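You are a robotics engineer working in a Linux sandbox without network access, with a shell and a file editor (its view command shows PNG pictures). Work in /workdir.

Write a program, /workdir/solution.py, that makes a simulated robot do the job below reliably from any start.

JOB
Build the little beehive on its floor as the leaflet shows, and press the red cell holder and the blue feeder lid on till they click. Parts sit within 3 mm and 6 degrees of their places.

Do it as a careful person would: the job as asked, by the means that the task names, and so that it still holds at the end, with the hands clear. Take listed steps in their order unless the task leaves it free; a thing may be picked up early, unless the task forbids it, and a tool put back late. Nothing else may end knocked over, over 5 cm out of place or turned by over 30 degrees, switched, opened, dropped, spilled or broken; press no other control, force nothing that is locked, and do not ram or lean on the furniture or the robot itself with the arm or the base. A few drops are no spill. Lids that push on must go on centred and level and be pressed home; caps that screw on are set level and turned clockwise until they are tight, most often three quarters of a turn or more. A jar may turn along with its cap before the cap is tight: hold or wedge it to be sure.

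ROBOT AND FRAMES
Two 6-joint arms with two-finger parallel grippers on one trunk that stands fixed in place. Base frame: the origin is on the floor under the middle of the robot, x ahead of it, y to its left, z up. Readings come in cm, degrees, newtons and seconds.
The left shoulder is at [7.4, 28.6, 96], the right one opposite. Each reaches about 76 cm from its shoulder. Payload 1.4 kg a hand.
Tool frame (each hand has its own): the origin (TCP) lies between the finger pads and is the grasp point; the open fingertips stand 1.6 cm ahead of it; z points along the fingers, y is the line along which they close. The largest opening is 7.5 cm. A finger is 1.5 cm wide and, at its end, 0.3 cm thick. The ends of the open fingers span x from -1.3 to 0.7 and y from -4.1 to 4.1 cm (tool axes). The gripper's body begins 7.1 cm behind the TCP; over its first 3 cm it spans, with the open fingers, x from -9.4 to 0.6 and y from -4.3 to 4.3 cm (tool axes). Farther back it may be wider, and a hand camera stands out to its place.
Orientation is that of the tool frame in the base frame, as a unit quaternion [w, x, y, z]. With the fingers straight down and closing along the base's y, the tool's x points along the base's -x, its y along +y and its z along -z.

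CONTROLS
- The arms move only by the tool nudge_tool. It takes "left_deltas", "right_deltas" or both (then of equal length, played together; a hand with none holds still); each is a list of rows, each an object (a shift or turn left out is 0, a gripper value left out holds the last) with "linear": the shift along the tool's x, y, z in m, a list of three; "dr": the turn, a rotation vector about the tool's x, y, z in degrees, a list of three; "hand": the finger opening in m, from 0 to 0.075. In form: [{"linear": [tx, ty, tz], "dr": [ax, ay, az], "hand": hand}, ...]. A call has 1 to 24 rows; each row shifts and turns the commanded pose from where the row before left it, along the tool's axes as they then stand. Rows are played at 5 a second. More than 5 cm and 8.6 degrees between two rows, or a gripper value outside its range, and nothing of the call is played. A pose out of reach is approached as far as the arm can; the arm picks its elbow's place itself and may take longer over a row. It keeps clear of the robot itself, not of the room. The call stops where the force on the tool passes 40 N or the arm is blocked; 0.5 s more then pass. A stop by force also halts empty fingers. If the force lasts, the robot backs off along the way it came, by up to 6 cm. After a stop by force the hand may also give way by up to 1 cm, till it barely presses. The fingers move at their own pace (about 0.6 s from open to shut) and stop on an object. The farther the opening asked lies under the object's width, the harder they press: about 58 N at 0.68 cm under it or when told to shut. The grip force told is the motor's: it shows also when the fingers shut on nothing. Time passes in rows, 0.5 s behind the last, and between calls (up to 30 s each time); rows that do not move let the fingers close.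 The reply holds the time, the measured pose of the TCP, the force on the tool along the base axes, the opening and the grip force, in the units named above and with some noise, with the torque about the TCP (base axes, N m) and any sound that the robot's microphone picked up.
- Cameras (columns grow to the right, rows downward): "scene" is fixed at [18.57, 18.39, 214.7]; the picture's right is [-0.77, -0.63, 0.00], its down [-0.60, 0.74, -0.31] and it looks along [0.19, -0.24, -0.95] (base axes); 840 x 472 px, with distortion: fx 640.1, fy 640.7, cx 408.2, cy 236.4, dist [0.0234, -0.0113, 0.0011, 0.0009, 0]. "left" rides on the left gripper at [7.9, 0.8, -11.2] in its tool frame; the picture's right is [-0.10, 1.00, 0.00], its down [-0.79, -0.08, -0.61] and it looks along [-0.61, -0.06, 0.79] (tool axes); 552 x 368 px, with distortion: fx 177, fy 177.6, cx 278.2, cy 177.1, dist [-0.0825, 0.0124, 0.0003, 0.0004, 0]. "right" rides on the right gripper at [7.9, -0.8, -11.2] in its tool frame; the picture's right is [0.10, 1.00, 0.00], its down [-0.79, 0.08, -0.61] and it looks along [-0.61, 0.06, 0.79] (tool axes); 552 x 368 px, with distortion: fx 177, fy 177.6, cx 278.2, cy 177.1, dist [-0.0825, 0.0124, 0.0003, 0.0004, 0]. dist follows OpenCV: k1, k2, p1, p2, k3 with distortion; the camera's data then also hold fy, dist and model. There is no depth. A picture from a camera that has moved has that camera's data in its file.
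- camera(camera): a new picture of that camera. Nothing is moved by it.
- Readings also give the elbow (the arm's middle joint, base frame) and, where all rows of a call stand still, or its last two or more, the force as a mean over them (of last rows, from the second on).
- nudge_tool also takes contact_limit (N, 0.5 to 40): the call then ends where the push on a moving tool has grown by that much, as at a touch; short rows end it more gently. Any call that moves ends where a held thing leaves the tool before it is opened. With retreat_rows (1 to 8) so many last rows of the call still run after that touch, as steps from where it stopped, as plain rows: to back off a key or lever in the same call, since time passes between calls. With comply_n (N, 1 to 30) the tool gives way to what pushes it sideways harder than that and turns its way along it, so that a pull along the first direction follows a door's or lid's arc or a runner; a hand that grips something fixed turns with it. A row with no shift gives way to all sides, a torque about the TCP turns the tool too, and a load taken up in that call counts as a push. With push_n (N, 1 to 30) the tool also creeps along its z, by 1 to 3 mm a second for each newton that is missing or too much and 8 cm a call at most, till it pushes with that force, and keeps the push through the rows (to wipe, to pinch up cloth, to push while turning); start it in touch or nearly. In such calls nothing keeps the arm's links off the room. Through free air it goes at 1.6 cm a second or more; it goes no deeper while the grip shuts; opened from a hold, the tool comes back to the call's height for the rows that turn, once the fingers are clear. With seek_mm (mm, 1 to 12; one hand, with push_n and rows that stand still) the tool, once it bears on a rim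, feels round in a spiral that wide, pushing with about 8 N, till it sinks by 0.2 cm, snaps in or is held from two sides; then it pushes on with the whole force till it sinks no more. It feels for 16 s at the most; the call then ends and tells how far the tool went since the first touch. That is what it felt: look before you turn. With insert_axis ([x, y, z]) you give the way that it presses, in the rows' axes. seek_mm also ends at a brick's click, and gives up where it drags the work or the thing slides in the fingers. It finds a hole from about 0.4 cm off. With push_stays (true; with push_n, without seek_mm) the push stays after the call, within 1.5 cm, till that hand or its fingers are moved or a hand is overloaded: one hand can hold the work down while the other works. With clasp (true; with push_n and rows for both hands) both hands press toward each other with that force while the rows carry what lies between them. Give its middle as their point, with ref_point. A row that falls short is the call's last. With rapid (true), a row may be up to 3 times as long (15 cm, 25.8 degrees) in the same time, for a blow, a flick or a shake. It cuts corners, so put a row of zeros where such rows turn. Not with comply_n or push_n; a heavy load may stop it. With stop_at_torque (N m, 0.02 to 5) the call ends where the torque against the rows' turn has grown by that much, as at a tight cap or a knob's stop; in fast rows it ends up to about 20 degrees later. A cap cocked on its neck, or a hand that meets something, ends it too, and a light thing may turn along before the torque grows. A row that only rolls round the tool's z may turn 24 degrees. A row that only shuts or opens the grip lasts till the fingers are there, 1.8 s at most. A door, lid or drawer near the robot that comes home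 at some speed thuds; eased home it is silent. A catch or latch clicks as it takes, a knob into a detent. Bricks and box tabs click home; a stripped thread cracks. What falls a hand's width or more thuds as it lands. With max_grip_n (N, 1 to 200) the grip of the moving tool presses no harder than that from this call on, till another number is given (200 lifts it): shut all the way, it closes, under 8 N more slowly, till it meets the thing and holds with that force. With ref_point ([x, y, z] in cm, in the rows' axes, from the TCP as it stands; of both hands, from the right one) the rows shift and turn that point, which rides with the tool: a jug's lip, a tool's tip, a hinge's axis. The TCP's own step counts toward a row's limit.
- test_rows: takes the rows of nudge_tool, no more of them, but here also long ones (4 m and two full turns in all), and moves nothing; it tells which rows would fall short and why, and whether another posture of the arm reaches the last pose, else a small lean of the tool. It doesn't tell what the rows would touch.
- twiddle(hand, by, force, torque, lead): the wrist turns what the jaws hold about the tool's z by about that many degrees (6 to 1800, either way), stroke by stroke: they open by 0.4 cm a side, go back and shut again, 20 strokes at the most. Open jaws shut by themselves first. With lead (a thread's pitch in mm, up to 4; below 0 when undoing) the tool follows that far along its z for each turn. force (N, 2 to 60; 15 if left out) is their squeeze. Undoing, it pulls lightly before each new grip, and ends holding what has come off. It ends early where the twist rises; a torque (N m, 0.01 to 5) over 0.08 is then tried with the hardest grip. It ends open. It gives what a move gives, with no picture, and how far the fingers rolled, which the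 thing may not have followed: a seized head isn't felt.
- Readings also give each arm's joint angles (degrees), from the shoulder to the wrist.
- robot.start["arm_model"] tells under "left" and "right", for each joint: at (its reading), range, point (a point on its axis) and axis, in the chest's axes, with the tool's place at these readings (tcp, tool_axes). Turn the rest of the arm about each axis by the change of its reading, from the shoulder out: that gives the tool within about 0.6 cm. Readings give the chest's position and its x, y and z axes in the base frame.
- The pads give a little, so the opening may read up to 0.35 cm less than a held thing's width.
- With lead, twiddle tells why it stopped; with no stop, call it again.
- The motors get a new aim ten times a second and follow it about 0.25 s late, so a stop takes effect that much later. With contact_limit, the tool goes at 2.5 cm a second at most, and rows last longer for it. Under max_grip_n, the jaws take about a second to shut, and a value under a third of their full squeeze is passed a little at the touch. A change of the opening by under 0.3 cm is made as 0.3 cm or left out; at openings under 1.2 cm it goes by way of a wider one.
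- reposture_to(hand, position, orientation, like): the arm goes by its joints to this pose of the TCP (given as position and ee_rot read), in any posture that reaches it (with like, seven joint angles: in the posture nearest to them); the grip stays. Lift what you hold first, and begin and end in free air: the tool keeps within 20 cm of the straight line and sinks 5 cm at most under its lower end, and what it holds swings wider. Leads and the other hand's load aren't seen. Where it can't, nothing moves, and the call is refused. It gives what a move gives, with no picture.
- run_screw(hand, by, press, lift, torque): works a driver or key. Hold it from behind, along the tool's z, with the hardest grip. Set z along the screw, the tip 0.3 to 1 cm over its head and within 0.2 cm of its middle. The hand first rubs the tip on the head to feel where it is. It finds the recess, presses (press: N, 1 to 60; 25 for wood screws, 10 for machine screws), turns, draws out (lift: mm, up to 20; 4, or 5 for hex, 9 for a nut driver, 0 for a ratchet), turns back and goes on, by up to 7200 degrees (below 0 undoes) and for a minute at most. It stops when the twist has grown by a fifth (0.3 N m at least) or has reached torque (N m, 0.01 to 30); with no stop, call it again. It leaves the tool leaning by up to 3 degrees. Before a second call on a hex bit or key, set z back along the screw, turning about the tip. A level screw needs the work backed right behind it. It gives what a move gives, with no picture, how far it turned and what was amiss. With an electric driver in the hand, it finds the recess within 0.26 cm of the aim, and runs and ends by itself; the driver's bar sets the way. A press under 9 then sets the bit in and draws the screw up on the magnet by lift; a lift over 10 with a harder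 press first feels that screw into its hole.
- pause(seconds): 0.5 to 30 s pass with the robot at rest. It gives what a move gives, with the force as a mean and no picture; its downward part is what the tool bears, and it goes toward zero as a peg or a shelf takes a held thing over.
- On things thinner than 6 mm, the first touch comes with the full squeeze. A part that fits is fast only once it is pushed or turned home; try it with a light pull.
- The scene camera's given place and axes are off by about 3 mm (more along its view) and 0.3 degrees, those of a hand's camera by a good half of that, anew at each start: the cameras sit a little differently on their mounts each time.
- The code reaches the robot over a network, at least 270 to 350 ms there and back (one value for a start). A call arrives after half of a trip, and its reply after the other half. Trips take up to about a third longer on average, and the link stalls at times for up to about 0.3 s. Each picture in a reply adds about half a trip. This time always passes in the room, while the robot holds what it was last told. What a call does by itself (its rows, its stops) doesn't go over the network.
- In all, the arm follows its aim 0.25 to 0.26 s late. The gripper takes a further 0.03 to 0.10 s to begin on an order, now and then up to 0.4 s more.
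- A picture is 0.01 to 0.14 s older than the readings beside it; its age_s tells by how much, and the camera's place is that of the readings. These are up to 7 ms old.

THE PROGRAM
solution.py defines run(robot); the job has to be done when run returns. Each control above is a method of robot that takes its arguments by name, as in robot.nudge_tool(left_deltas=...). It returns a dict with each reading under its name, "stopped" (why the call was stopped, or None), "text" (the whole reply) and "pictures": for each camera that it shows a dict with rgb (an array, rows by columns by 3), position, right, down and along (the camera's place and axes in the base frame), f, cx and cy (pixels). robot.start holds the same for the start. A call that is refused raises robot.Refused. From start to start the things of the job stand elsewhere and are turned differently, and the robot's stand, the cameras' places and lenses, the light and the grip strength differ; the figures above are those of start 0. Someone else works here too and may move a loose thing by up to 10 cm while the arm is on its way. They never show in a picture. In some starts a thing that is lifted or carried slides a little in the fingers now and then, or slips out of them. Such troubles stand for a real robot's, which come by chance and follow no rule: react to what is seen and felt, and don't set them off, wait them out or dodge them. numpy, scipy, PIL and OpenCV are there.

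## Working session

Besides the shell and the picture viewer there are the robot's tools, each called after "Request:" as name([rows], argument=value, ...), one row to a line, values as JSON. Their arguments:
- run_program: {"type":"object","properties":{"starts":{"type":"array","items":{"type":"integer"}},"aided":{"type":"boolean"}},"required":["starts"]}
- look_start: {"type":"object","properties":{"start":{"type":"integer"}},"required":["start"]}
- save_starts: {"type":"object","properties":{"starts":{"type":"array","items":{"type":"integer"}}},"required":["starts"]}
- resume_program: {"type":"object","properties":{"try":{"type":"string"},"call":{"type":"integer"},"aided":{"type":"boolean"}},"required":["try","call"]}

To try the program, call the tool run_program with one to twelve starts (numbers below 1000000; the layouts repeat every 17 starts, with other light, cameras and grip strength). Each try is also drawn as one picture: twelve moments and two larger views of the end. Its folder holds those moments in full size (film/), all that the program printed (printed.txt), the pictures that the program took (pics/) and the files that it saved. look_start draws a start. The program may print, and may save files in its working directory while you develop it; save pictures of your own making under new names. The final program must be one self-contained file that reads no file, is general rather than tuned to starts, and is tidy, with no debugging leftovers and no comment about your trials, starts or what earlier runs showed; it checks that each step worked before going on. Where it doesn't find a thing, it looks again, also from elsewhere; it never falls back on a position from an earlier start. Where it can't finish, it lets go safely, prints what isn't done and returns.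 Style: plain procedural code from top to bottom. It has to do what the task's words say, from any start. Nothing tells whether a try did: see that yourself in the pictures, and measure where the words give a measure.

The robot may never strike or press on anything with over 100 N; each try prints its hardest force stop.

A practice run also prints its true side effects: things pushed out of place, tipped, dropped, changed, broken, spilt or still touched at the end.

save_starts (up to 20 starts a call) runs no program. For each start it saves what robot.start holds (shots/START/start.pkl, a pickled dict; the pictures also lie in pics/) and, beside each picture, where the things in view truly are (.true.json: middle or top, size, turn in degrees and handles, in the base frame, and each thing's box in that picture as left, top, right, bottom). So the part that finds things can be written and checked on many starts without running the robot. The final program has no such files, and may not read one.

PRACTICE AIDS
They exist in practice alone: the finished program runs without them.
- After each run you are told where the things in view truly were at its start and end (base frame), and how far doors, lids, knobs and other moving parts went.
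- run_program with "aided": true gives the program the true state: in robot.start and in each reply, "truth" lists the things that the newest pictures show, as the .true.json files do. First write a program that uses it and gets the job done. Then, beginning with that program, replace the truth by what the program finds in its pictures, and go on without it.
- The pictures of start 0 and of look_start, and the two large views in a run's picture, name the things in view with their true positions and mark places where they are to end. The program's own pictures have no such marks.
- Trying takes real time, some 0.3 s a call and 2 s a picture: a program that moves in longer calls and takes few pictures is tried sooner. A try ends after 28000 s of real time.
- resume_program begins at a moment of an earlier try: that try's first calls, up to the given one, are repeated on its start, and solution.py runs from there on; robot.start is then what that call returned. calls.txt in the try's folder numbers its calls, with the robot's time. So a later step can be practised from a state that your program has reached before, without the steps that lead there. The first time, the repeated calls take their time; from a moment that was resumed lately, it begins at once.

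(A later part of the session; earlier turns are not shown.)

```bash
cd /workdir && wc -l src/*.py && cat src/k_job.py
```

```text
   79 src/a_geometry.py
  111 src/b_shapes.py
   74 src/c_arm.py
  110 src/d_world.py
  148 src/e_fit.py
  106 src/f_parts.py
  225 src/g_find.py
  422 src/h_plan.py
  245 src/i_move.py
  197 src/j_look.py
  296 src/k_job.py
 2013 total


# ---------------------------------------------------------------------------------------------------- picking, placing

HOVER = 4.5         # above a grasp
POISE = 0.45        # above a rim
MOST_SETBACKS = 8   # with one part


def reach_for(robot, name, goal):
    """Brings a hand to above a part, for a grasp that also suits the goal. Returns the plan."""
    for _ in range(3):
        plan = plan_grasp(name, goal)
        if not plan:
            break
        go_to(robot, plan["hand"], shifted(z=HOVER) @ where(name) @ plan["grasp"], plan["opening"])
        look(robot, [plan["hand"]], rest_spreads(name, 1))
        if lifting_strain(plan["hand"], name, where(name) @ plan["grasp"]) < BARRED:
            return plan
        lift(robot, plan["hand"], 3.5, gently=False)
    raise Trouble(f"no hand can take the {name}")


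def pick(robot, name, goal):
    """Takes a part up."""
    plan = reach_for(robot, name, goal)
    hand, grasp, sunk = plan["hand"], plan["grasp"], WORLD[name]["parent"] is not None
    glide(robot, hand, shifted(z=2.2) @ where(name) @ grasp, twist=0.7)
    look(robot, [hand], rest_spreads(name, 0.3))
    glide(robot, hand, where(name) @ grasp, twist=0.7)
    off = step_between(where(name) @ grasp, where(hand)) * (1, 0, 1, 0, 1, 0)
    set_grip(robot, hand, 0)
    if not -0.6 < ARMS[hand]["opening"] - plan["width"] < 0.4 + plan["slant"] / 25:
        set_grip(robot, hand, plan["opening"])
        raise Trouble(f"the fingers missed the {name}")
    put(name, where(hand) @ inverse(grasp @ stepped(off)), hand)
    ARMS[hand]["width"] = ARMS[hand]["opening"]
    lift(robot, hand, max(3.5, sunk * (PARTS[name]["lift"] + 1.5)), gently=sunk)
    look(robot, [hand], {name: slip_spread(name, 1) + plan["slant"] / 4 * np.repeat((0.02, 1), 3)})


def nearest_turn(name, goal):
    """The goal, turned so that the part, which looks the same then, has the least turning left to do."""
    turn = yaw_of(inverse(goal) @ where(name))
    return goal @ turned(z=turn - wrapped(turn, 1e-3 if PARTS[name]["round"] else 360 / len(PARTS[name]["turns"])))


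def miss_of(name, frame, goal, key=TCP):
    """How far a part at this pose is off the goal, in the seat's axes, at each of its ends at the key's height."""
    reach = SHAPES[name]["high"] * (1, 1, 0) * (0.7 if PARTS[name]["round"] else 1)
    ends, goal = key + corners((-1, 1), (-1, 1), (0,)) * reach, nearest_turn(name, goal)
    off = (carried(frame, ends) - carried(goal, ends)) @ goal[:3, :3]
    return np.c_[np.tile(off.mean(axis=0)[:2], (4, 1)), off[:, 2]] if PARTS[name]["round"] else off


def carry_over(robot, name, goal):
    """Carries a held part to above the goal. Returns how far above."""
    height = max(PARTS[name]["lift"], 1.5) + 2
    go_to(robot, holder_of(name), shifted(z=height) @ best_placing(name, goal)[1])
    return height


def let_go(robot, name, carrier):
    """Opens the hand as far as there is room, and lifts it off the part."""
    hand = holder_of(name)
    put(name, where(name), carrier)
    width, others = ARMS[hand]["width"], others_than(name)
    gap = max((2.2, 1.4, 1.0, 0.6), key=lambda gap: min(hand_room(where(hand), width + gap, others), 0.35) + gap / 50)
    set_grip(robot, hand, width + gap)
    lift(robot, hand, HOVER)


def set_down(robot, name, spot):
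    """Takes a part to a pose on the table."""
    if not holder_of(name):
        pick(robot, name, spot)
    hand = holder_of(name)
    carry_over(robot, name, spot)
    look(robot, [hand], {name: slip_spread(name, 1)})
    goal = tool_for(name, nearest_turn(name, spot))
    glide(robot, hand, shifted(z=0.5) @ goal, twist=1.0, within=0.5)
    sink(robot, hand, shifted(z=-0.3) @ goal, twist=1.0)
    let_go(robot, name, None)
    put(name, shifted(*where(name)[:2, 3], TABLE) @ turned(z=yaw_of(where(name))))
    look(robot, [hand], rest_spreads(name, 0.6))


# ----------------------------------------------------------------------------------------------------------- building

def watch(robot, name, scale=0.4):
    """Looks with both hands' cameras at a held part and at what it is to go on."""
    look(robot, HANDS, {name: slip_spread(name, scale), **carrier_spreads(PARTS[name]["carrier"], scale)})


def key_point(name, rim):
    return carried(WORLD[name]["pose"], rim["key"])


def twist_of(name, rim):
    return 3.0 if PARTS[name]["round"] else 28 * rim["play"].min() / SHAPES[name]["high"][:2].max()


def over_seat(name, height, offset=(0, 0)):
    """The tool's pose with the held part so far off its seat."""
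    return tool_for(name, shifted(*offset, height) @ nearest_turn(name, seat_of(name)))


def shoulder_turn(name, rim, drop):
    """The change of the shoulder alone that lowers a held part by drop. No other move is as steady."""
    return -drop / point_rates(holder_of(name), key_point(name, rim))[2, 1] * SHOULDER


def height_over(name, rim):
    return where(name)[2, 3] - seat_of(name)[2, 3] - rim["height"]


def miss_at_rim(name, rim, offset):
    """How far aside a held part would pass the rim if the shoulder lowered it, as a share of its play."""
    hand = holder_of(name)
    tool = true_tool(hand, ARMS[hand]["joints"] + shoulder_turn(name, rim, height_over(name, rim)))
    off = miss_of(name, tool @ WORLD[name]["pose"], shifted(*offset) @ seat_of(name), rim["key"])
    return length(off[:, :2] / rim["play"]).max()


def is_poised(name, rim, offset, share):
    return miss_at_rim(name, rim, offset) < share and 0 < height_over(name, rim) < POISE + 0.45


def poise(robot, name, rim, offset):
    """Brings a held part to just above a rim, where the shoulder alone will take it in."""
    hand, lead = holder_of(name), learnt_lead(holder_of(name))
    for _ in range(4):
        rates = point_rates(hand, key_point(name, rim))
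        rates[:2] = seat_of(name)[:2, :2].T @ (rates[:2] - np.outer(rates[:2, 1] / rates[2, 1], rates[2]))
        rates /= np.array([*rim["play"] / 3, 0.16, 1.0, 1.0, twist_of(name, rim)])[:, None]
        wanted = joints_to_read(hand, over_seat(name, rim["height"], offset)) + shoulder_turn(name, rim, -POISE)
        change = best_change(hand, rates, wanted - ARMS[hand]["joints"], rim["roomy"])
        if change.any():
            creep(robot, hand, change, rim["roomy"], rim["roomy"])
        if has_clicked() or is_poised(name, rim, offset, 0.75):
            return
    ARMS[hand].update(lead)


def pass_rim(robot, name, rim):
    """Lines a held part up over a rim and lowers it past; where it catches, it tries again a little aside."""
    hand = holder_of(name)
    for attempt in range(5):
        offset = 0.06 * max(attempt - 1, 0) ** 0.7 * np.array([np.cos(2.4 * attempt), np.sin(2.4 * attempt)])
        if attempt or height_over(name, rim) > POISE + 0.6:
            above = over_seat(name, rim["height"] + POISE + 0.25)
            glide(robot, hand, above, key_point(name, rim), twist_of(name, rim), 0.35)
            watch(robot, name)
        for _ in range(3):
            if not (has_clicked() or is_poised(name, rim, offset, 0.9)):
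                poise(robot, name, rim, offset)
                watch(robot, name)
        if not has_clicked():
            creep(robot, hand, shoulder_turn(name, rim, height_over(name, rim) + 0.5), free=False)
            watch(robot, name)
        off = miss_of(name, where(name), seat_of(name), rim["key"])
        centred = PARTS[name]["clicks"] and length(off[:, :2]).max() < 0.15
        if has_clicked() or centred or off[:, 2].max() < rim["height"] - 0.12:
            return
    raise Trouble(f"the {name} won't go in")


def press_home(robot, hand):
    """Presses down, harder and harder, till something clicks. The jolt of that may stop the arm."""
    load, lowest = held_by(hand), where(hand)[2, 3] - 1.8
    try:
        for force in (9, 15, 20, 25, 29, 32, 35):
            if not HEARD and where(hand)[2, 3] > lowest:
                bear_down(robot, hand, force)
    except Trouble:
        if held_by(hand) != load:
            raise


def put_in(robot, name):
    """Takes a part to its seat in the hive, lowers it in, presses it if it is to click, and lets go."""
    part, last_rim = PARTS[name], PARTS[name]["rims"][-1]
    if moving_cost(name, seat_of(name)) > BARRED / 4 or name in loose_things() and not best_grasp(name, seat_of(name)):
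        set_down(robot, name, choose_spot(name, where("floor")))
    if not holder_of(name):
        pick(robot, name, seat_of(name))
    hand = holder_of(name)
    height = carry_over(robot, name, seat_of(name))
    travel(robot, other_hand(hand), plan_watch(hand, name, height), 7.5)
    watch(robot, name, 1)
    if part["lift"] > part["rims"][0]["height"] + 3:
        glide(robot, hand, over_seat(name, part["lift"] - 0.5), key_point(name, last_rim), twist_of(name, last_rim))
        watch(robot, name)
    HEARD.clear()
    try:
        for rim in part["rims"]:
            pass_rim(robot, name, rim)
        sink(robot, hand, over_seat(name, 0), key_point(name, last_rim), twist_of(name, last_rim))
        if part["clicks"]:
            press_home(robot, hand)
    except Trouble:
        if not (has_clicked() and holder_of(name)):
            raise
    if part["clicks"]:
        bear_down(robot, hand, 0)
    let_go(robot, name, part["carrier"])


def sits_right(name):
    off = miss_of(name, where(name), seat_of(name), PARTS[name]["rims"][-1]["key"])
    return length(off[:, :2]).max() < 0.35 and off[:, 2].max() < 0.3


def build_in(robot, name):
    """Brings a part to its seat and makes sure that it sits there. It is then reckoned in the hive's own turn."""
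    clicks = PARTS[name]["clicks"]
    if not has_clicked():
        put_in(robot, name)
        look(robot, HANDS, rest_spreads(name, 1))
    if not (has_clicked() if clicks else sits_right(name)):
        raise Trouble(f"the {name} doesn't sit right")
    seat = seat_of(name)
    off = where(name) @ inverse(nearest_turn(name, seat)) @ seat
    put(name, seat @ stepped(step_between(seat, off) * (not clicks) * (1, 1, 0, 0, 0, 1)), PARTS[name]["carrier"])
    BUILT.append(name)
    HEARD.clear()


def prepare_site(robot):
    """Puts the floor where both arms can work on it, after setting aside the small parts that lie there."""
    site, in_way = choose_site()
    for name in in_way:
        set_down(robot, name, choose_spot(name, site))
    if not np.allclose(site, where("floor"), atol=0.3):
        set_down(robot, "floor", site)


def back_off(robot):
    """Raises the hands clear of everything, with what they hold."""
    for hand in HANDS:
        bear_down(robot, hand, 0)
        for step in range(4):
            if not is_clear(hand):
                lift(robot, hand, 3.5, gently=step == 0)


def free_hands(robot, but=None):
    """Sets down on the table what the hands hold, but for one part."""
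    for name in set(held_by("left") + held_by("right")) - {but}:
        set_down(robot, name, choose_spot(name, where("floor")))


def withdraw(robot):
    """Leaves the work with the hands empty and parked."""
    for attempt in range(4):
        try:
            if attempt or len(BUILT) < len(ORDER):
                back_off(robot)
            if attempt < 3:
                free_hands(robot)
            for hand in HANDS:
                park(robot, hand)
            return
        except (Trouble, robot.Refused) as trouble:
            print("Setback:", trouble)


def run(robot):
    wake_arms(robot)
    prepared, troubled, setbacks = False, False, 0
    while len(BUILT) < len(ORDER) and setbacks < MOST_SETBACKS:
        name = ORDER[len(BUILT)]
        try:
            if not TABLE_TINT:
                survey(robot, list(SURE), 2)
            elif troubled or not {"floor", name} <= set(things()):
                back_off(robot)
                survey(robot, ["floor", name])
            for lost in {"floor", name} - set(things()):
                raise Trouble(f"the {lost} can't be found")
            free_hands(robot, but=name)
            if not prepared:
                prepare_site(robot)
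            prepared, troubled = True, False
            build_in(robot, name)
            setbacks = 0
            for hand in HANDS:
                SHUNNED[hand].clear()
        except Exception as trouble:
            print("Setback:", trouble)
            troubled, setbacks = True, setbacks + 1
            for hand in HANDS:
                SHUNNED[hand].append((ARMS[hand]["joints"], 4))
    withdraw(robot)
    if len(BUILT) < len(ORDER):
        print("Not done:", ", ".join(ORDER[len(BUILT):]))
```

```bash
cd /workdir && cat src/h_plan.py
```

```text
# ----------------------------------------------------------------------------------------------------------- planning
# Choices are weighed by costs; BARRED or more means that it can't be done.

BARRED = 100.0
REGRASP = 14.0          # above this cost a part is set down and taken anew, where that is cheaper
REST = {"left": np.array([15.0, -32, 110, 78, 0, 0]), "right": np.array([-15.0, -32, 110, 78, 0, 0])}
MOST_INWARD = 72.0      # the swing at which an arm meets the trunk
SHUNNED = {hand: [] for hand in HANDS}      # postures in which a step has failed, each with its cost
TRUNK = make_shape([(-20, 14, -50, 50, 0, 97), (-20, 12, -14, 14, 97, 160)], spacing=20)


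def skin(hulls, spacing):
    """Points all over these convex pieces."""
    points = []
    for face in np.vstack([hull["faces"] for hull in hulls]):
        count = int(np.ceil(length(face - np.roll(face, 1, axis=0)).max() / spacing))
        points += [(i, j, count - i - j) @ face / count for i in range(count + 1) for j in range(count + 1 - i)]
    points = np.array(points)
    spread = np.unique(np.round(points / spacing), axis=0, return_index=True)[1]
    return np.vstack([points[spread]] + [hull["corners"] for hull in hulls])


FINGER_SKIN = np.vstack([skin(FINGER_HULLS[:1], 0.5), skin(FINGER_HULLS[1:], 1.2)])
PALM_SKIN = skin(PALM_HULLS + CAMERA_HULLS, 2.0)
ROUGH_SKINS = skin(FINGER_HULLS, 4.0), skin(PALM_HULLS + CAMERA_HULLS, 4.0)
HAND_CORNERS = np.vstack([PALM_HULLS[0]["corners"], CAMERA_HULLS[0]["corners"]])
LINK_SKINS = {index: skin([LINK_HULLS[index]], spacing) for index, spacing in ((2, 6.0), (3, 3.5))}
HAND_MARGINS = np.r_[np.tile(0.07 * (1.6 - FINGER_SKIN[:, 2]), 2), np.full(len(PALM_SKIN), 1.0)]


def hand_points(opening, finger=FINGER_SKIN, palm=PALM_SKIN):
    finger = finger + (0, opening / 2, 0)
    return np.vstack([finger, finger * (1, -1, 1), palm])


def outside_bounds(shape, points):
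    return length(np.maximum(np.maximum(shape["low"] - points, points - shape["high"]), 0))


def hand_room(tool, opening, names):
    """The least room, up to 1 cm, that the hand has beyond its margins."""
    points = carried(tool, hand_points(opening))
    room = min(1.0, np.min(points[:, 2] - HAND_MARGINS) - TABLE + 0.1)
    for name in names:
        local = into(where(name), points)
        near = outside_bounds(SHAPES[name], local) < HAND_MARGINS + room
        if near.any():
            room = min(room, np.min(depth_outside(SHAPES[name], local[near]) - HAND_MARGINS[near]))
    return room


def crowding(hand, tool, opening, names):
    """The cost of the nearness of a hand and its forearm to these things."""
    room = hand_room(tool, opening, names)
    if room < -0.15:
        return BARRED
    frames = joint_frames(hand, joints_to_read(hand, tool))
    forearm = np.vstack([carried(frames[index], points) for index, points in LINK_SKINS.items()])
    gap = min(gaps_to(name, where(name), forearm) for name in names)
    return BARRED if gap < 1.5 else 8 * max(0.3 - room, 0) + 1 - room + max(4 - gap, 0)


def strain(hand, tools, placing=False):
    """The cost of tool poses for the arm's joints and for coming near to the trunk. A stretched arm is unsteady, which
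    matters most in placing."""
    joints = joints_to_read(hand, tools)
    room = np.minimum(joints - JOINT_LOW, JOINT_HIGH - joints)
    room[..., 0] = np.minimum(room[..., 0], MOST_INWARD + joints[..., 0] * np.sign(ARM_FOOT[hand][1]))
    ahead = np.min(tools[..., 0, :3] @ HAND_CORNERS.T, axis=-1) + tools[..., 0, 3] - TRUNK["high"][0]
    room = np.concatenate([room, ahead[..., None]], axis=-1)
    tight = np.maximum(1 - room / (40, 40, 60, 18, 70, 35, 10), 0)
    stretched = (60 if placing else 8) * np.maximum(1 - room[..., 2] / 40, 0) ** 2
    shunned = sum(cost * np.maximum(1 - length(joints - posture) / 30, 0) for posture, cost in SHUNNED[hand])
    barred = BARRED * (room < (5, 5, 16, 4, 8, 6, 3.5)).any(axis=-1)
    return tight ** 2 @ (3, 3, 6, 2, 3, 3, 5) + stretched + shunned + barred


def lifting_strain(hand, name, tools, placing=False):
    """The cost of holding a part with these tool poses and of lifting it from there."""
    lifted = strain(hand, shifted(z=max(PARTS[name]["lift"], 2.5) + 2) @ tools)
    return strain(hand, tools, placing) + np.where(lifted < BARRED, lifted / 2, lifted)


def grasp_strain(hand, name, frames, placing=False):
    """The cost of holding a part at these poses, for each of its grasps, in the turn that suits the arm best."""
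    part = PARTS[name]
    tools = frames[..., None, None, :, :] @ part["turns"][:, None] @ part["grasps"]
    return lifting_strain(hand, name, tools, placing).min(axis=-2) + part["costs"]


def holder_of(name):
    return WORLD[name]["parent"] if WORLD[name]["parent"] in HANDS else None


def tool_for(name, frame):
    """The pose of the tool that brings the part it holds to this pose."""
    return frame @ inverse(WORLD[name]["pose"])


def rough_cost(name, starts, goals):
    """The cost of taking a part from start to goal poses in one grasp, whatever stands in the way."""
    costs = [0.6 * grasp_strain(hand, name, starts) + grasp_strain(hand, name, goals, True) for hand in HANDS]
    return np.min(costs, axis=(0, -1))


def others_than(name):
    return [other for other in things() if name not in lineage(other)]


def askew(grasps, skew, lean):
    """The grasps, turned about the part's upright and leant aside, with the fingertips kept in their place."""
    out = turned(z=skew) @ grasps @ turned(x=lean)
    out[..., 3] += (grasps - out) @ (0, 0, 1.6, 1)
    return out


def best_grasp(name, goal, slants=((0, 0),)):
    """The best plan to take a part to the goal with one of these pairs of skew and lean; None if there is none."""
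    part = PARTS[name]
    grasps = np.concatenate([askew(part["turns"][:, None] @ part["grasps"], *slant) for slant in slants], axis=1)
    slant_of, widths = np.repeat(np.abs(slants), len(part["widths"]), axis=0), np.tile(part["widths"], len(slants))
    own_costs = np.tile(part["costs"], len(slants)) + slant_of @ (1 / 6, 1 / 4)
    tools = where(name) @ grasps, goal @ grasps
    costs = [np.array([lifting_strain(hand, name, tools[end], end) + own_costs for hand in HANDS]) for end in (0, 1)]
    openings = {}
    while True:
        totals = 0.6 * costs[0].min(axis=1) + costs[1].min(axis=1)
        side, index = np.unravel_index(totals.argmin(), totals.shape)
        if totals[side, index] >= BARRED / 2:
            return None
        keys = [(end, side, costs[end][side, :, index].argmin(), index) for end in (0, 1)]
        hand, width, slant = HANDS[side], widths[index], slant_of[index].sum()
        if all(key in openings for key in keys):
            return {"cost": totals[side, index], "hand": hand, "opening": openings[keys[0]], "width": width,
                    "grasp": grasps[keys[0][2], index], "slant": slant}
        end, _, way, _ = key = next(key for key in keys if key not in openings)
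        tool = tools[end][way, index]
        if end == 0:
            wide = min(width + 2.4 + slant / 15, 7.5)
            cost, openings[key] = min((crowding(hand, tool, opening, things()) + wide - opening, opening)
                                      for opening in np.maximum(wide - np.array([0, 0.8, 1.4]), width + 0.7))
        else:
            cost, openings[key] = crowding(hand, tool, width + 0.7, others_than(name)), None
        costs[end][side, way, index] += cost


def best_placing(name, goal):
    """The cost and the tool's pose to put a held part at the goal, in the turn that suits the arm best."""
    hand, tools = holder_of(name), tool_for(name, goal @ PARTS[name]["turns"])
    costs = lifting_strain(hand, name, tools, True)
    costs += [crowding(hand, tool, ARMS[hand]["width"] + 0.7, others_than(name)) for tool in tools]
    return costs.min(), tools[costs.argmin()]


def plan_grasp(name, goal):
    """The hand, grasp and opening to take a part to the goal; askew only if no hand can take it squarely at all."""
    if name not in loose_things() or best_grasp(name, where(name)):
        return best_grasp(name, goal)
    skews = range(-45, 46, 15) if is_upright(name) and not PARTS[name]["round"] else [0]
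    return best_grasp(name, goal, list(itertools.product(skews, (0, -7, 7, -14, 14))))


def moving_cost(name, goal):
    """The cost of bringing a part to the goal in one grasp, from the hand or from where it lies."""
    if holder_of(name):
        return best_placing(name, goal)[0]
    plan = plan_grasp(name, goal)
    return plan["cost"] if plan else BARRED


def fetching_cost(name, spot, site):
    """The cost of taking a part from this spot to its seat, with the hive at that site built up to it."""
    now = dict(WORLD)
    put("floor", site)
    for earlier in ORDER[len(BUILT):ORDER.index(name)]:
        put(earlier, seat_of(earlier), PARTS[earlier]["carrier"])
    put(name, spot)
    plan = best_grasp(name, seat_of(name))
    WORLD.update(now)
    return plan["cost"] if plan else BARRED


def footprint(name, margin):
    low, high = SHAPES[name]["low"] - margin, SHAPES[name]["high"] + margin
    return corners(*(np.linspace(low[i], high[i], int((high[i] - low[i]) / 1.5) + 2) for i in (0, 1)), (0.5,))


def table_poses(xs, ys, turns):
    return np.array([shifted(x, y, TABLE) @ turned(z=turn) for x, y, turn in corners(xs, ys, turns)])


def spread_over(frames, points):
    return np.einsum("nij,mj->nmi", frames[:, :3, :3], points) + frames[:, None, :3, 3]


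def gaps_to(name, frame, points):
    """How near each set of points comes to a thing at that pose."""
    return outside_bounds(SHAPES[name], into(frame, points)).min(axis=-1)


def table_cost(points, room):
    """The cost of each set of points for lying off the table, or with less than this room from anything unknown."""
    known = GROUND["bare"].copy()
    for name in things():
        known |= outside_bounds(SHAPES[name], into(where(name), CELLS)) < 2.5 + SHAPES[name]["high"][2] / 3
    known = cv2.morphologyEx(known.reshape(90, -1).astype(np.uint8), cv2.MORPH_CLOSE, np.ones((2, 2)))
    clear = cv2.morphologyEx(known | (off_table(CELLS) > -1.5).reshape(90, -1), cv2.MORPH_CLOSE, np.ones((3, 3)))
    cells = (points[..., :2] - CELLS[0, :2])[..., ::-1]
    gaps = values_at(cv2.distanceTransform(clear, cv2.DIST_L2, 5), cells).min(axis=-1)
    free = (values_at(known, cells) & (off_table(points) < -0.5)).all(axis=-1)
    return BARRED * ~free + 15 * np.maximum(1 - gaps / room, 0) ** 2


def site_points(sites):
    """The table that the hive needs at these poses of its floor."""
    return spread_over(sites, np.vstack([footprint("floor", 0.3), footprint("roof", 0.3)]))


def unlike(frames, costs, shift, turn):
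    """The indices of these poses by rising cost, leaving out what is barred and what is much like an earlier one."""
    costs, turns = costs.copy(), np.array([yaw_of(frame) for frame in frames])
    while costs.size and costs.min() < BARRED:
        index = costs.argmin()
        costs[(length((frames - frames[index])[:, :2, 3]) < shift) & (abs(wrapped(turns - turns[index])) < turn)] = np.inf
        yield index


def building_cost(site, set_aside):
    """The cost of all grasps that it takes to build the hive at a site, with some small parts taken out of the way."""
    now = dict(WORLD)
    for name in set_aside:
        forget(name)
    cost = 0 if np.allclose(site, where("floor")) else moving_cost("floor", site)
    put("floor", site)
    for name in ORDER:
        if cost < BARRED:
            direct = name in things() and best_grasp(name, seat_of(name))
            put(name, seat_of(name), PARTS[name]["carrier"])
            if not direct or direct["cost"] > REGRASP:
                again = moving_cost(name, seat_of(name)) / 1.6 + (2 if name in set_aside else 5 if name in SMALL else 12)
                cost += min(again, direct["cost"]) if direct else again
            else:
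                cost += direct["cost"]
    WORLD.update(now)
    return cost


def choose_site():
    """Where the hive is best built, and the small parts that lie in the way there."""
    sites = table_poses(np.arange(32, 60, 2), np.arange(-18, 15, 2), range(0, 360, 15))
    sites = np.vstack([where("floor")[None], sites])
    points, costs, in_way = site_points(sites), np.r_[0, np.full(len(sites) - 1, 4.0)], {}
    for name in others_than("floor"):
        gaps = gaps_to(name, where(name), points)
        if name in SMALL:
            in_way[name] = gaps < 1.5
            costs += np.where(in_way[name], 2.5, 0.3 * np.maximum(4 - gaps, 0))
        elif WORLD[name]["parent"] is None:
            costs += np.where(gaps < 1, BARRED, 0.6 * np.maximum(4 - gaps, 0))
    costs[1:] += table_cost(points[1:], 8)
    costs[0] = min(costs[0], 10)
    rough, free = costs.copy(), np.flatnonzero(costs < BARRED)
    rough[free[1:]] += rough_cost("floor", sites[0], sites[free[1:]])
    for name in ("grille", "block", "box", FRAMES[0], FRAMES[2], "dummy", "crown", "lid", "roof"):
        seats = sites[free] @ seat_in_hive(name)
        at_seat = np.min([grasp_strain(hand, name, seats, True) for hand in HANDS], axis=(0, -1))
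        direct = rough_cost(name, where(name), seats) if name in things() else at_seat
        rough[free] += np.minimum(direct, at_seat + 9) * (1.7 if name in IN_STAND else 1) / 1.5
    best = np.inf, 0
    for count, index in enumerate(itertools.islice(unlike(sites, rough, 5, 25), 30)):
        if count < 6 or best[0] > BARRED:
            cost = costs[index] + building_cost(sites[index], [name for name in in_way if in_way[name][index]])
            best = min(best, (cost, index))
    return sites[best[1]], [name for name in in_way if in_way[name][best[1]]]


def choose_spot(name, site):
    """A free pose on the table, off the hive's site, that a part can be put at. Best is one from which it can be taken
    straight to its seat; else one that is unlike its present pose will do."""
    part, hand = PARTS[name], holder_of(name)
    spots = table_poses(np.arange(22, 68, 2), np.arange(-46, 47, 2), np.arange(0, 360 / len(part["turns"]), 22.5))
    points = spread_over(spots, footprint(name, 0.3))
    gaps = np.min([gaps_to(other, where(other), points) for other in others_than(name)]
                  + [gaps_to(other, site, points) - 1 for other in ("floor", "roof")], axis=0)
    costs = table_cost(points, 16) + np.where(gaps > 1.5, 0.5 * np.maximum(7 - gaps, 0), BARRED)
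    spots, costs = spots[costs < BARRED], costs[costs < BARRED]
    if hand:
        rough = lifting_strain(hand, name, tool_for(name, spots[:, None] @ part["turns"]), True).min(axis=1)
    else:
        away = length((spots - where(name))[:, :2, 3])
        costs += 20 * (np.abs(spots - where(name))[:, :2, :2].max(axis=(1, 2)) * (not part["round"]) + away / 12 < 0.5)
        rough = np.minimum(rough_cost(name, where(name), spots), BARRED / 3 + away / 3)
    rough += np.minimum(rough_cost(name, spots, site @ seat_in_hive(name)), BARRED / 4)
    best = BARRED, None
    for count, index in enumerate(itertools.islice(unlike(spots, costs + rough, 3, 20), 60)):
        if count < 12 or best[0] > BARRED / 3:
            cost = costs[index] + moving_cost(name, spots[index])
            if cost < best[0]:
                cost += min(fetching_cost(name, spots[index], site), BARRED / 3)
                best = min(best, (cost, spots[index]), key=lambda pair: pair[0])
    if best[1] is None:
        raise Trouble(f"there is no room for the {name}")
    return best[1]


def other_hand(hand):
    return HANDS[hand == "left"]


def held_by(hand):
    return [name for name in things() if hand in lineage(name)]


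def hand_and_load(hand):
    """Points on a hand and on what it holds, in the tool's axes."""
    tool = inverse(where(hand))
    load = [carried(tool @ where(name), SHAPES[name]["points"][::1 + len(SHAPES[name]["points"]) // 90])
            for name in held_by(hand)]
    return np.vstack([hand_points(ARMS[hand]["opening"] if load else 7.5, *ROUGH_SKINS)] + load)


def is_clear(hand):
    """Whether a hand and its load are well away from the table and the things on it."""
    points = carried(where(hand), hand_and_load(hand))
    gaps = [gaps_to(name, where(name), points) for name in things() if hand not in lineage(name)]
    return min(gaps + [points[:, 2].min() - TABLE]) > 2


def way_room(hand, postures, other_hulls):
    """For each posture: how near it comes to things, the trunk and the other arm, and how high it is above the table."""
    points = spread_over(np.array([true_tool(hand, joints) for joints in postures]), hand_and_load(hand))
    frames = np.array([joint_frames(hand, joints) for joints in postures])
    whole = np.hstack([points] + [spread_over(frames[:, index], part) for index, part in LINK_SKINS.items()])
    gaps = [gaps_to(name, where(name), whole) for name in things() if hand not in lineage(name)]
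    gaps.append(depth_outside(TRUNK, whole.reshape(-1, 3)).reshape(len(postures), -1).min(axis=1))
    for hull, frame in other_hulls:
        gaps.append((into(frame, whole) @ hull["planes"][:, :3].T + hull["planes"][:, 3]).max(axis=2).min(axis=1) - 1.5)
    return np.min(gaps, axis=0), points[..., 2].min(axis=1) - TABLE


def way_cost(gaps, heights):
    return np.maximum(3.5 - gaps, 0) ** 2 + 20 * (np.minimum(gaps, heights) < 0.5) + np.maximum(11 - heights, 0) / 5


def postures_along(hand, corners_of_way, shift, turn):
    """Postures along straight joint moves, no more than about a shift and a turn of the tool apart."""
    postures = []
    for first, second in zip(corners_of_way, corners_of_way[1:]):
        tools = [tool_at(hand, joints) for joints in np.linspace(first, second, 7)]
        steps = np.array([step_between(*pair) for pair in zip(tools, tools[1:])])
        count = 6 * max(length(steps[:, :3]).max() / shift, length(steps[:, 3:]).max() / turn)
        postures += list(np.linspace(first, second, max(1, int(np.ceil(count))) + 1)[1:])
    return postures


def plan_way(hand, goal):
    """The cost and the corners, in joint angles, of the clearest way from the arm's posture to the goal."""
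    start, hulls = ARMS[hand]["joints"], robot_hulls(other_hand(hand))
    best = np.inf, None
    for first, second, drawn_in in sorted(itertools.product((0, 12, 28), (0, 12, 28), (0, 0.45)), key=sum):
        vias = [np.clip(end + rise * np.array([0, -1, 0, 1, 0, 0]), JOINT_LOW + 3, JOINT_HIGH - 3)
                for end, rise in ((start, first), (goal, second))]
        vias[1:1] = [(1 - drawn_in) * (vias[0] + vias[1]) / 2 + drawn_in * REST[hand]] if drawn_in else []
        effort = (first + second + 60 * drawn_in) / 20
        if effort < best[0]:
            way = [start, *vias, goal]
            cost = effort + way_cost(*way_room(hand, postures_along(hand, way, 3, 12) + [goal], hulls)).sum()
            best = min(best, (cost, way), key=lambda pair: pair[0])
    return best


def assume(hand, joints):
    ARMS[hand]["joints"] = joints
    put(hand, true_tool(hand, joints))


def is_in_way(other, goal):
    """Whether the way of one arm to a posture would be clearer with the other arm parked."""
    hand, now = other_hand(other), ARMS[other]["joints"]
    cost = plan_way(hand, goal)[0]
    if cost < 1 or np.abs(now - REST[other]).max() < 5:
        return False
    assume(other, REST[other])
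    cost -= plan_way(hand, goal)[0]
    assume(other, now)
    return cost > 1


def plan_watch(worker, name, drop):
    """The posture from which the other hand's camera best sees a part in the worker's hand come down by drop."""
    hand, now = other_hand(worker), {side: ARMS[side]["joints"] for side in HANDS}
    hulls, eye = robot_hulls(worker), where(hand + " camera")
    assume(worker, joints_to_read(worker, shifted(z=-drop) @ where(worker)))
    hulls += robot_hulls(worker)
    low, high = np.maximum(SHAPES[name]["low"], (-99, -99, PARTS[name]["rims"][-1]["key"][2])), SHAPES[name]["high"]
    points = carried(where(name), corners(*np.linspace(low, np.minimum(high, (99, 99, low[2] + 2.5)), 4).T))
    target, best_range = points.mean(axis=0), 19 + 0.35 * length(high - low)
    options = corners(np.arange(-180, 180, 15), (25, 40, 55, 70), (-80, -40, 0, 40, 80))
    sights = np.tile([tool_pose(target, *option) for option in options], (4, 1, 1))
    ranges = np.repeat(best_range + np.array([0, 4, 9, 16]), len(options))
    tools = sights @ turned(y=6) @ shifted(*-WORLD[hand + " camera"]["pose"][:3, 3])
    tools[:, :3, 3] -= ranges[:, None] * sights[:, :3, 2]
    tools, ranges = np.vstack([tools, where(hand)[None]]), np.r_[ranges, length(target - eye[:3, 3])]
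    lines = np.vstack([sights[:, :3, 2], unit(target - eye[:3, 3])])
    alike = lines @ unit(target - where(worker + " camera")[:3, 3])
    costs = strain(hand, tools) / 2 + np.abs(ranges - best_range) / 4 + 4 * alike ** 2 + 6 * (lines[:, 2] + 0.65) ** 2
    costs[-1] += -0.8 if lines[-1] @ eye[:3, 2] > 0.7 else BARRED
    best = BARRED / 2, REST[hand]
    for index in np.argsort(costs)[:300]:
        if costs[index] < best[0]:
            joints = joints_to_read(hand, tools[index])
            gaps, heights = way_room(hand, [joints], hulls)
            if min(gaps[0], heights[0] - 2) > 3:
                assume(hand, joints)
                hidden = robot_hides(hand + " camera", points) | things_hide(hand + " camera", points, loose_things())
                cost = costs[index] + 8 * hidden.mean() + 3 * way_cost(gaps - 1, heights)[0]
                best = min(best, (cost, joints), key=lambda pair: pair[0])
    for side in HANDS:
        assume(side, now[side])
    return best[1]
```

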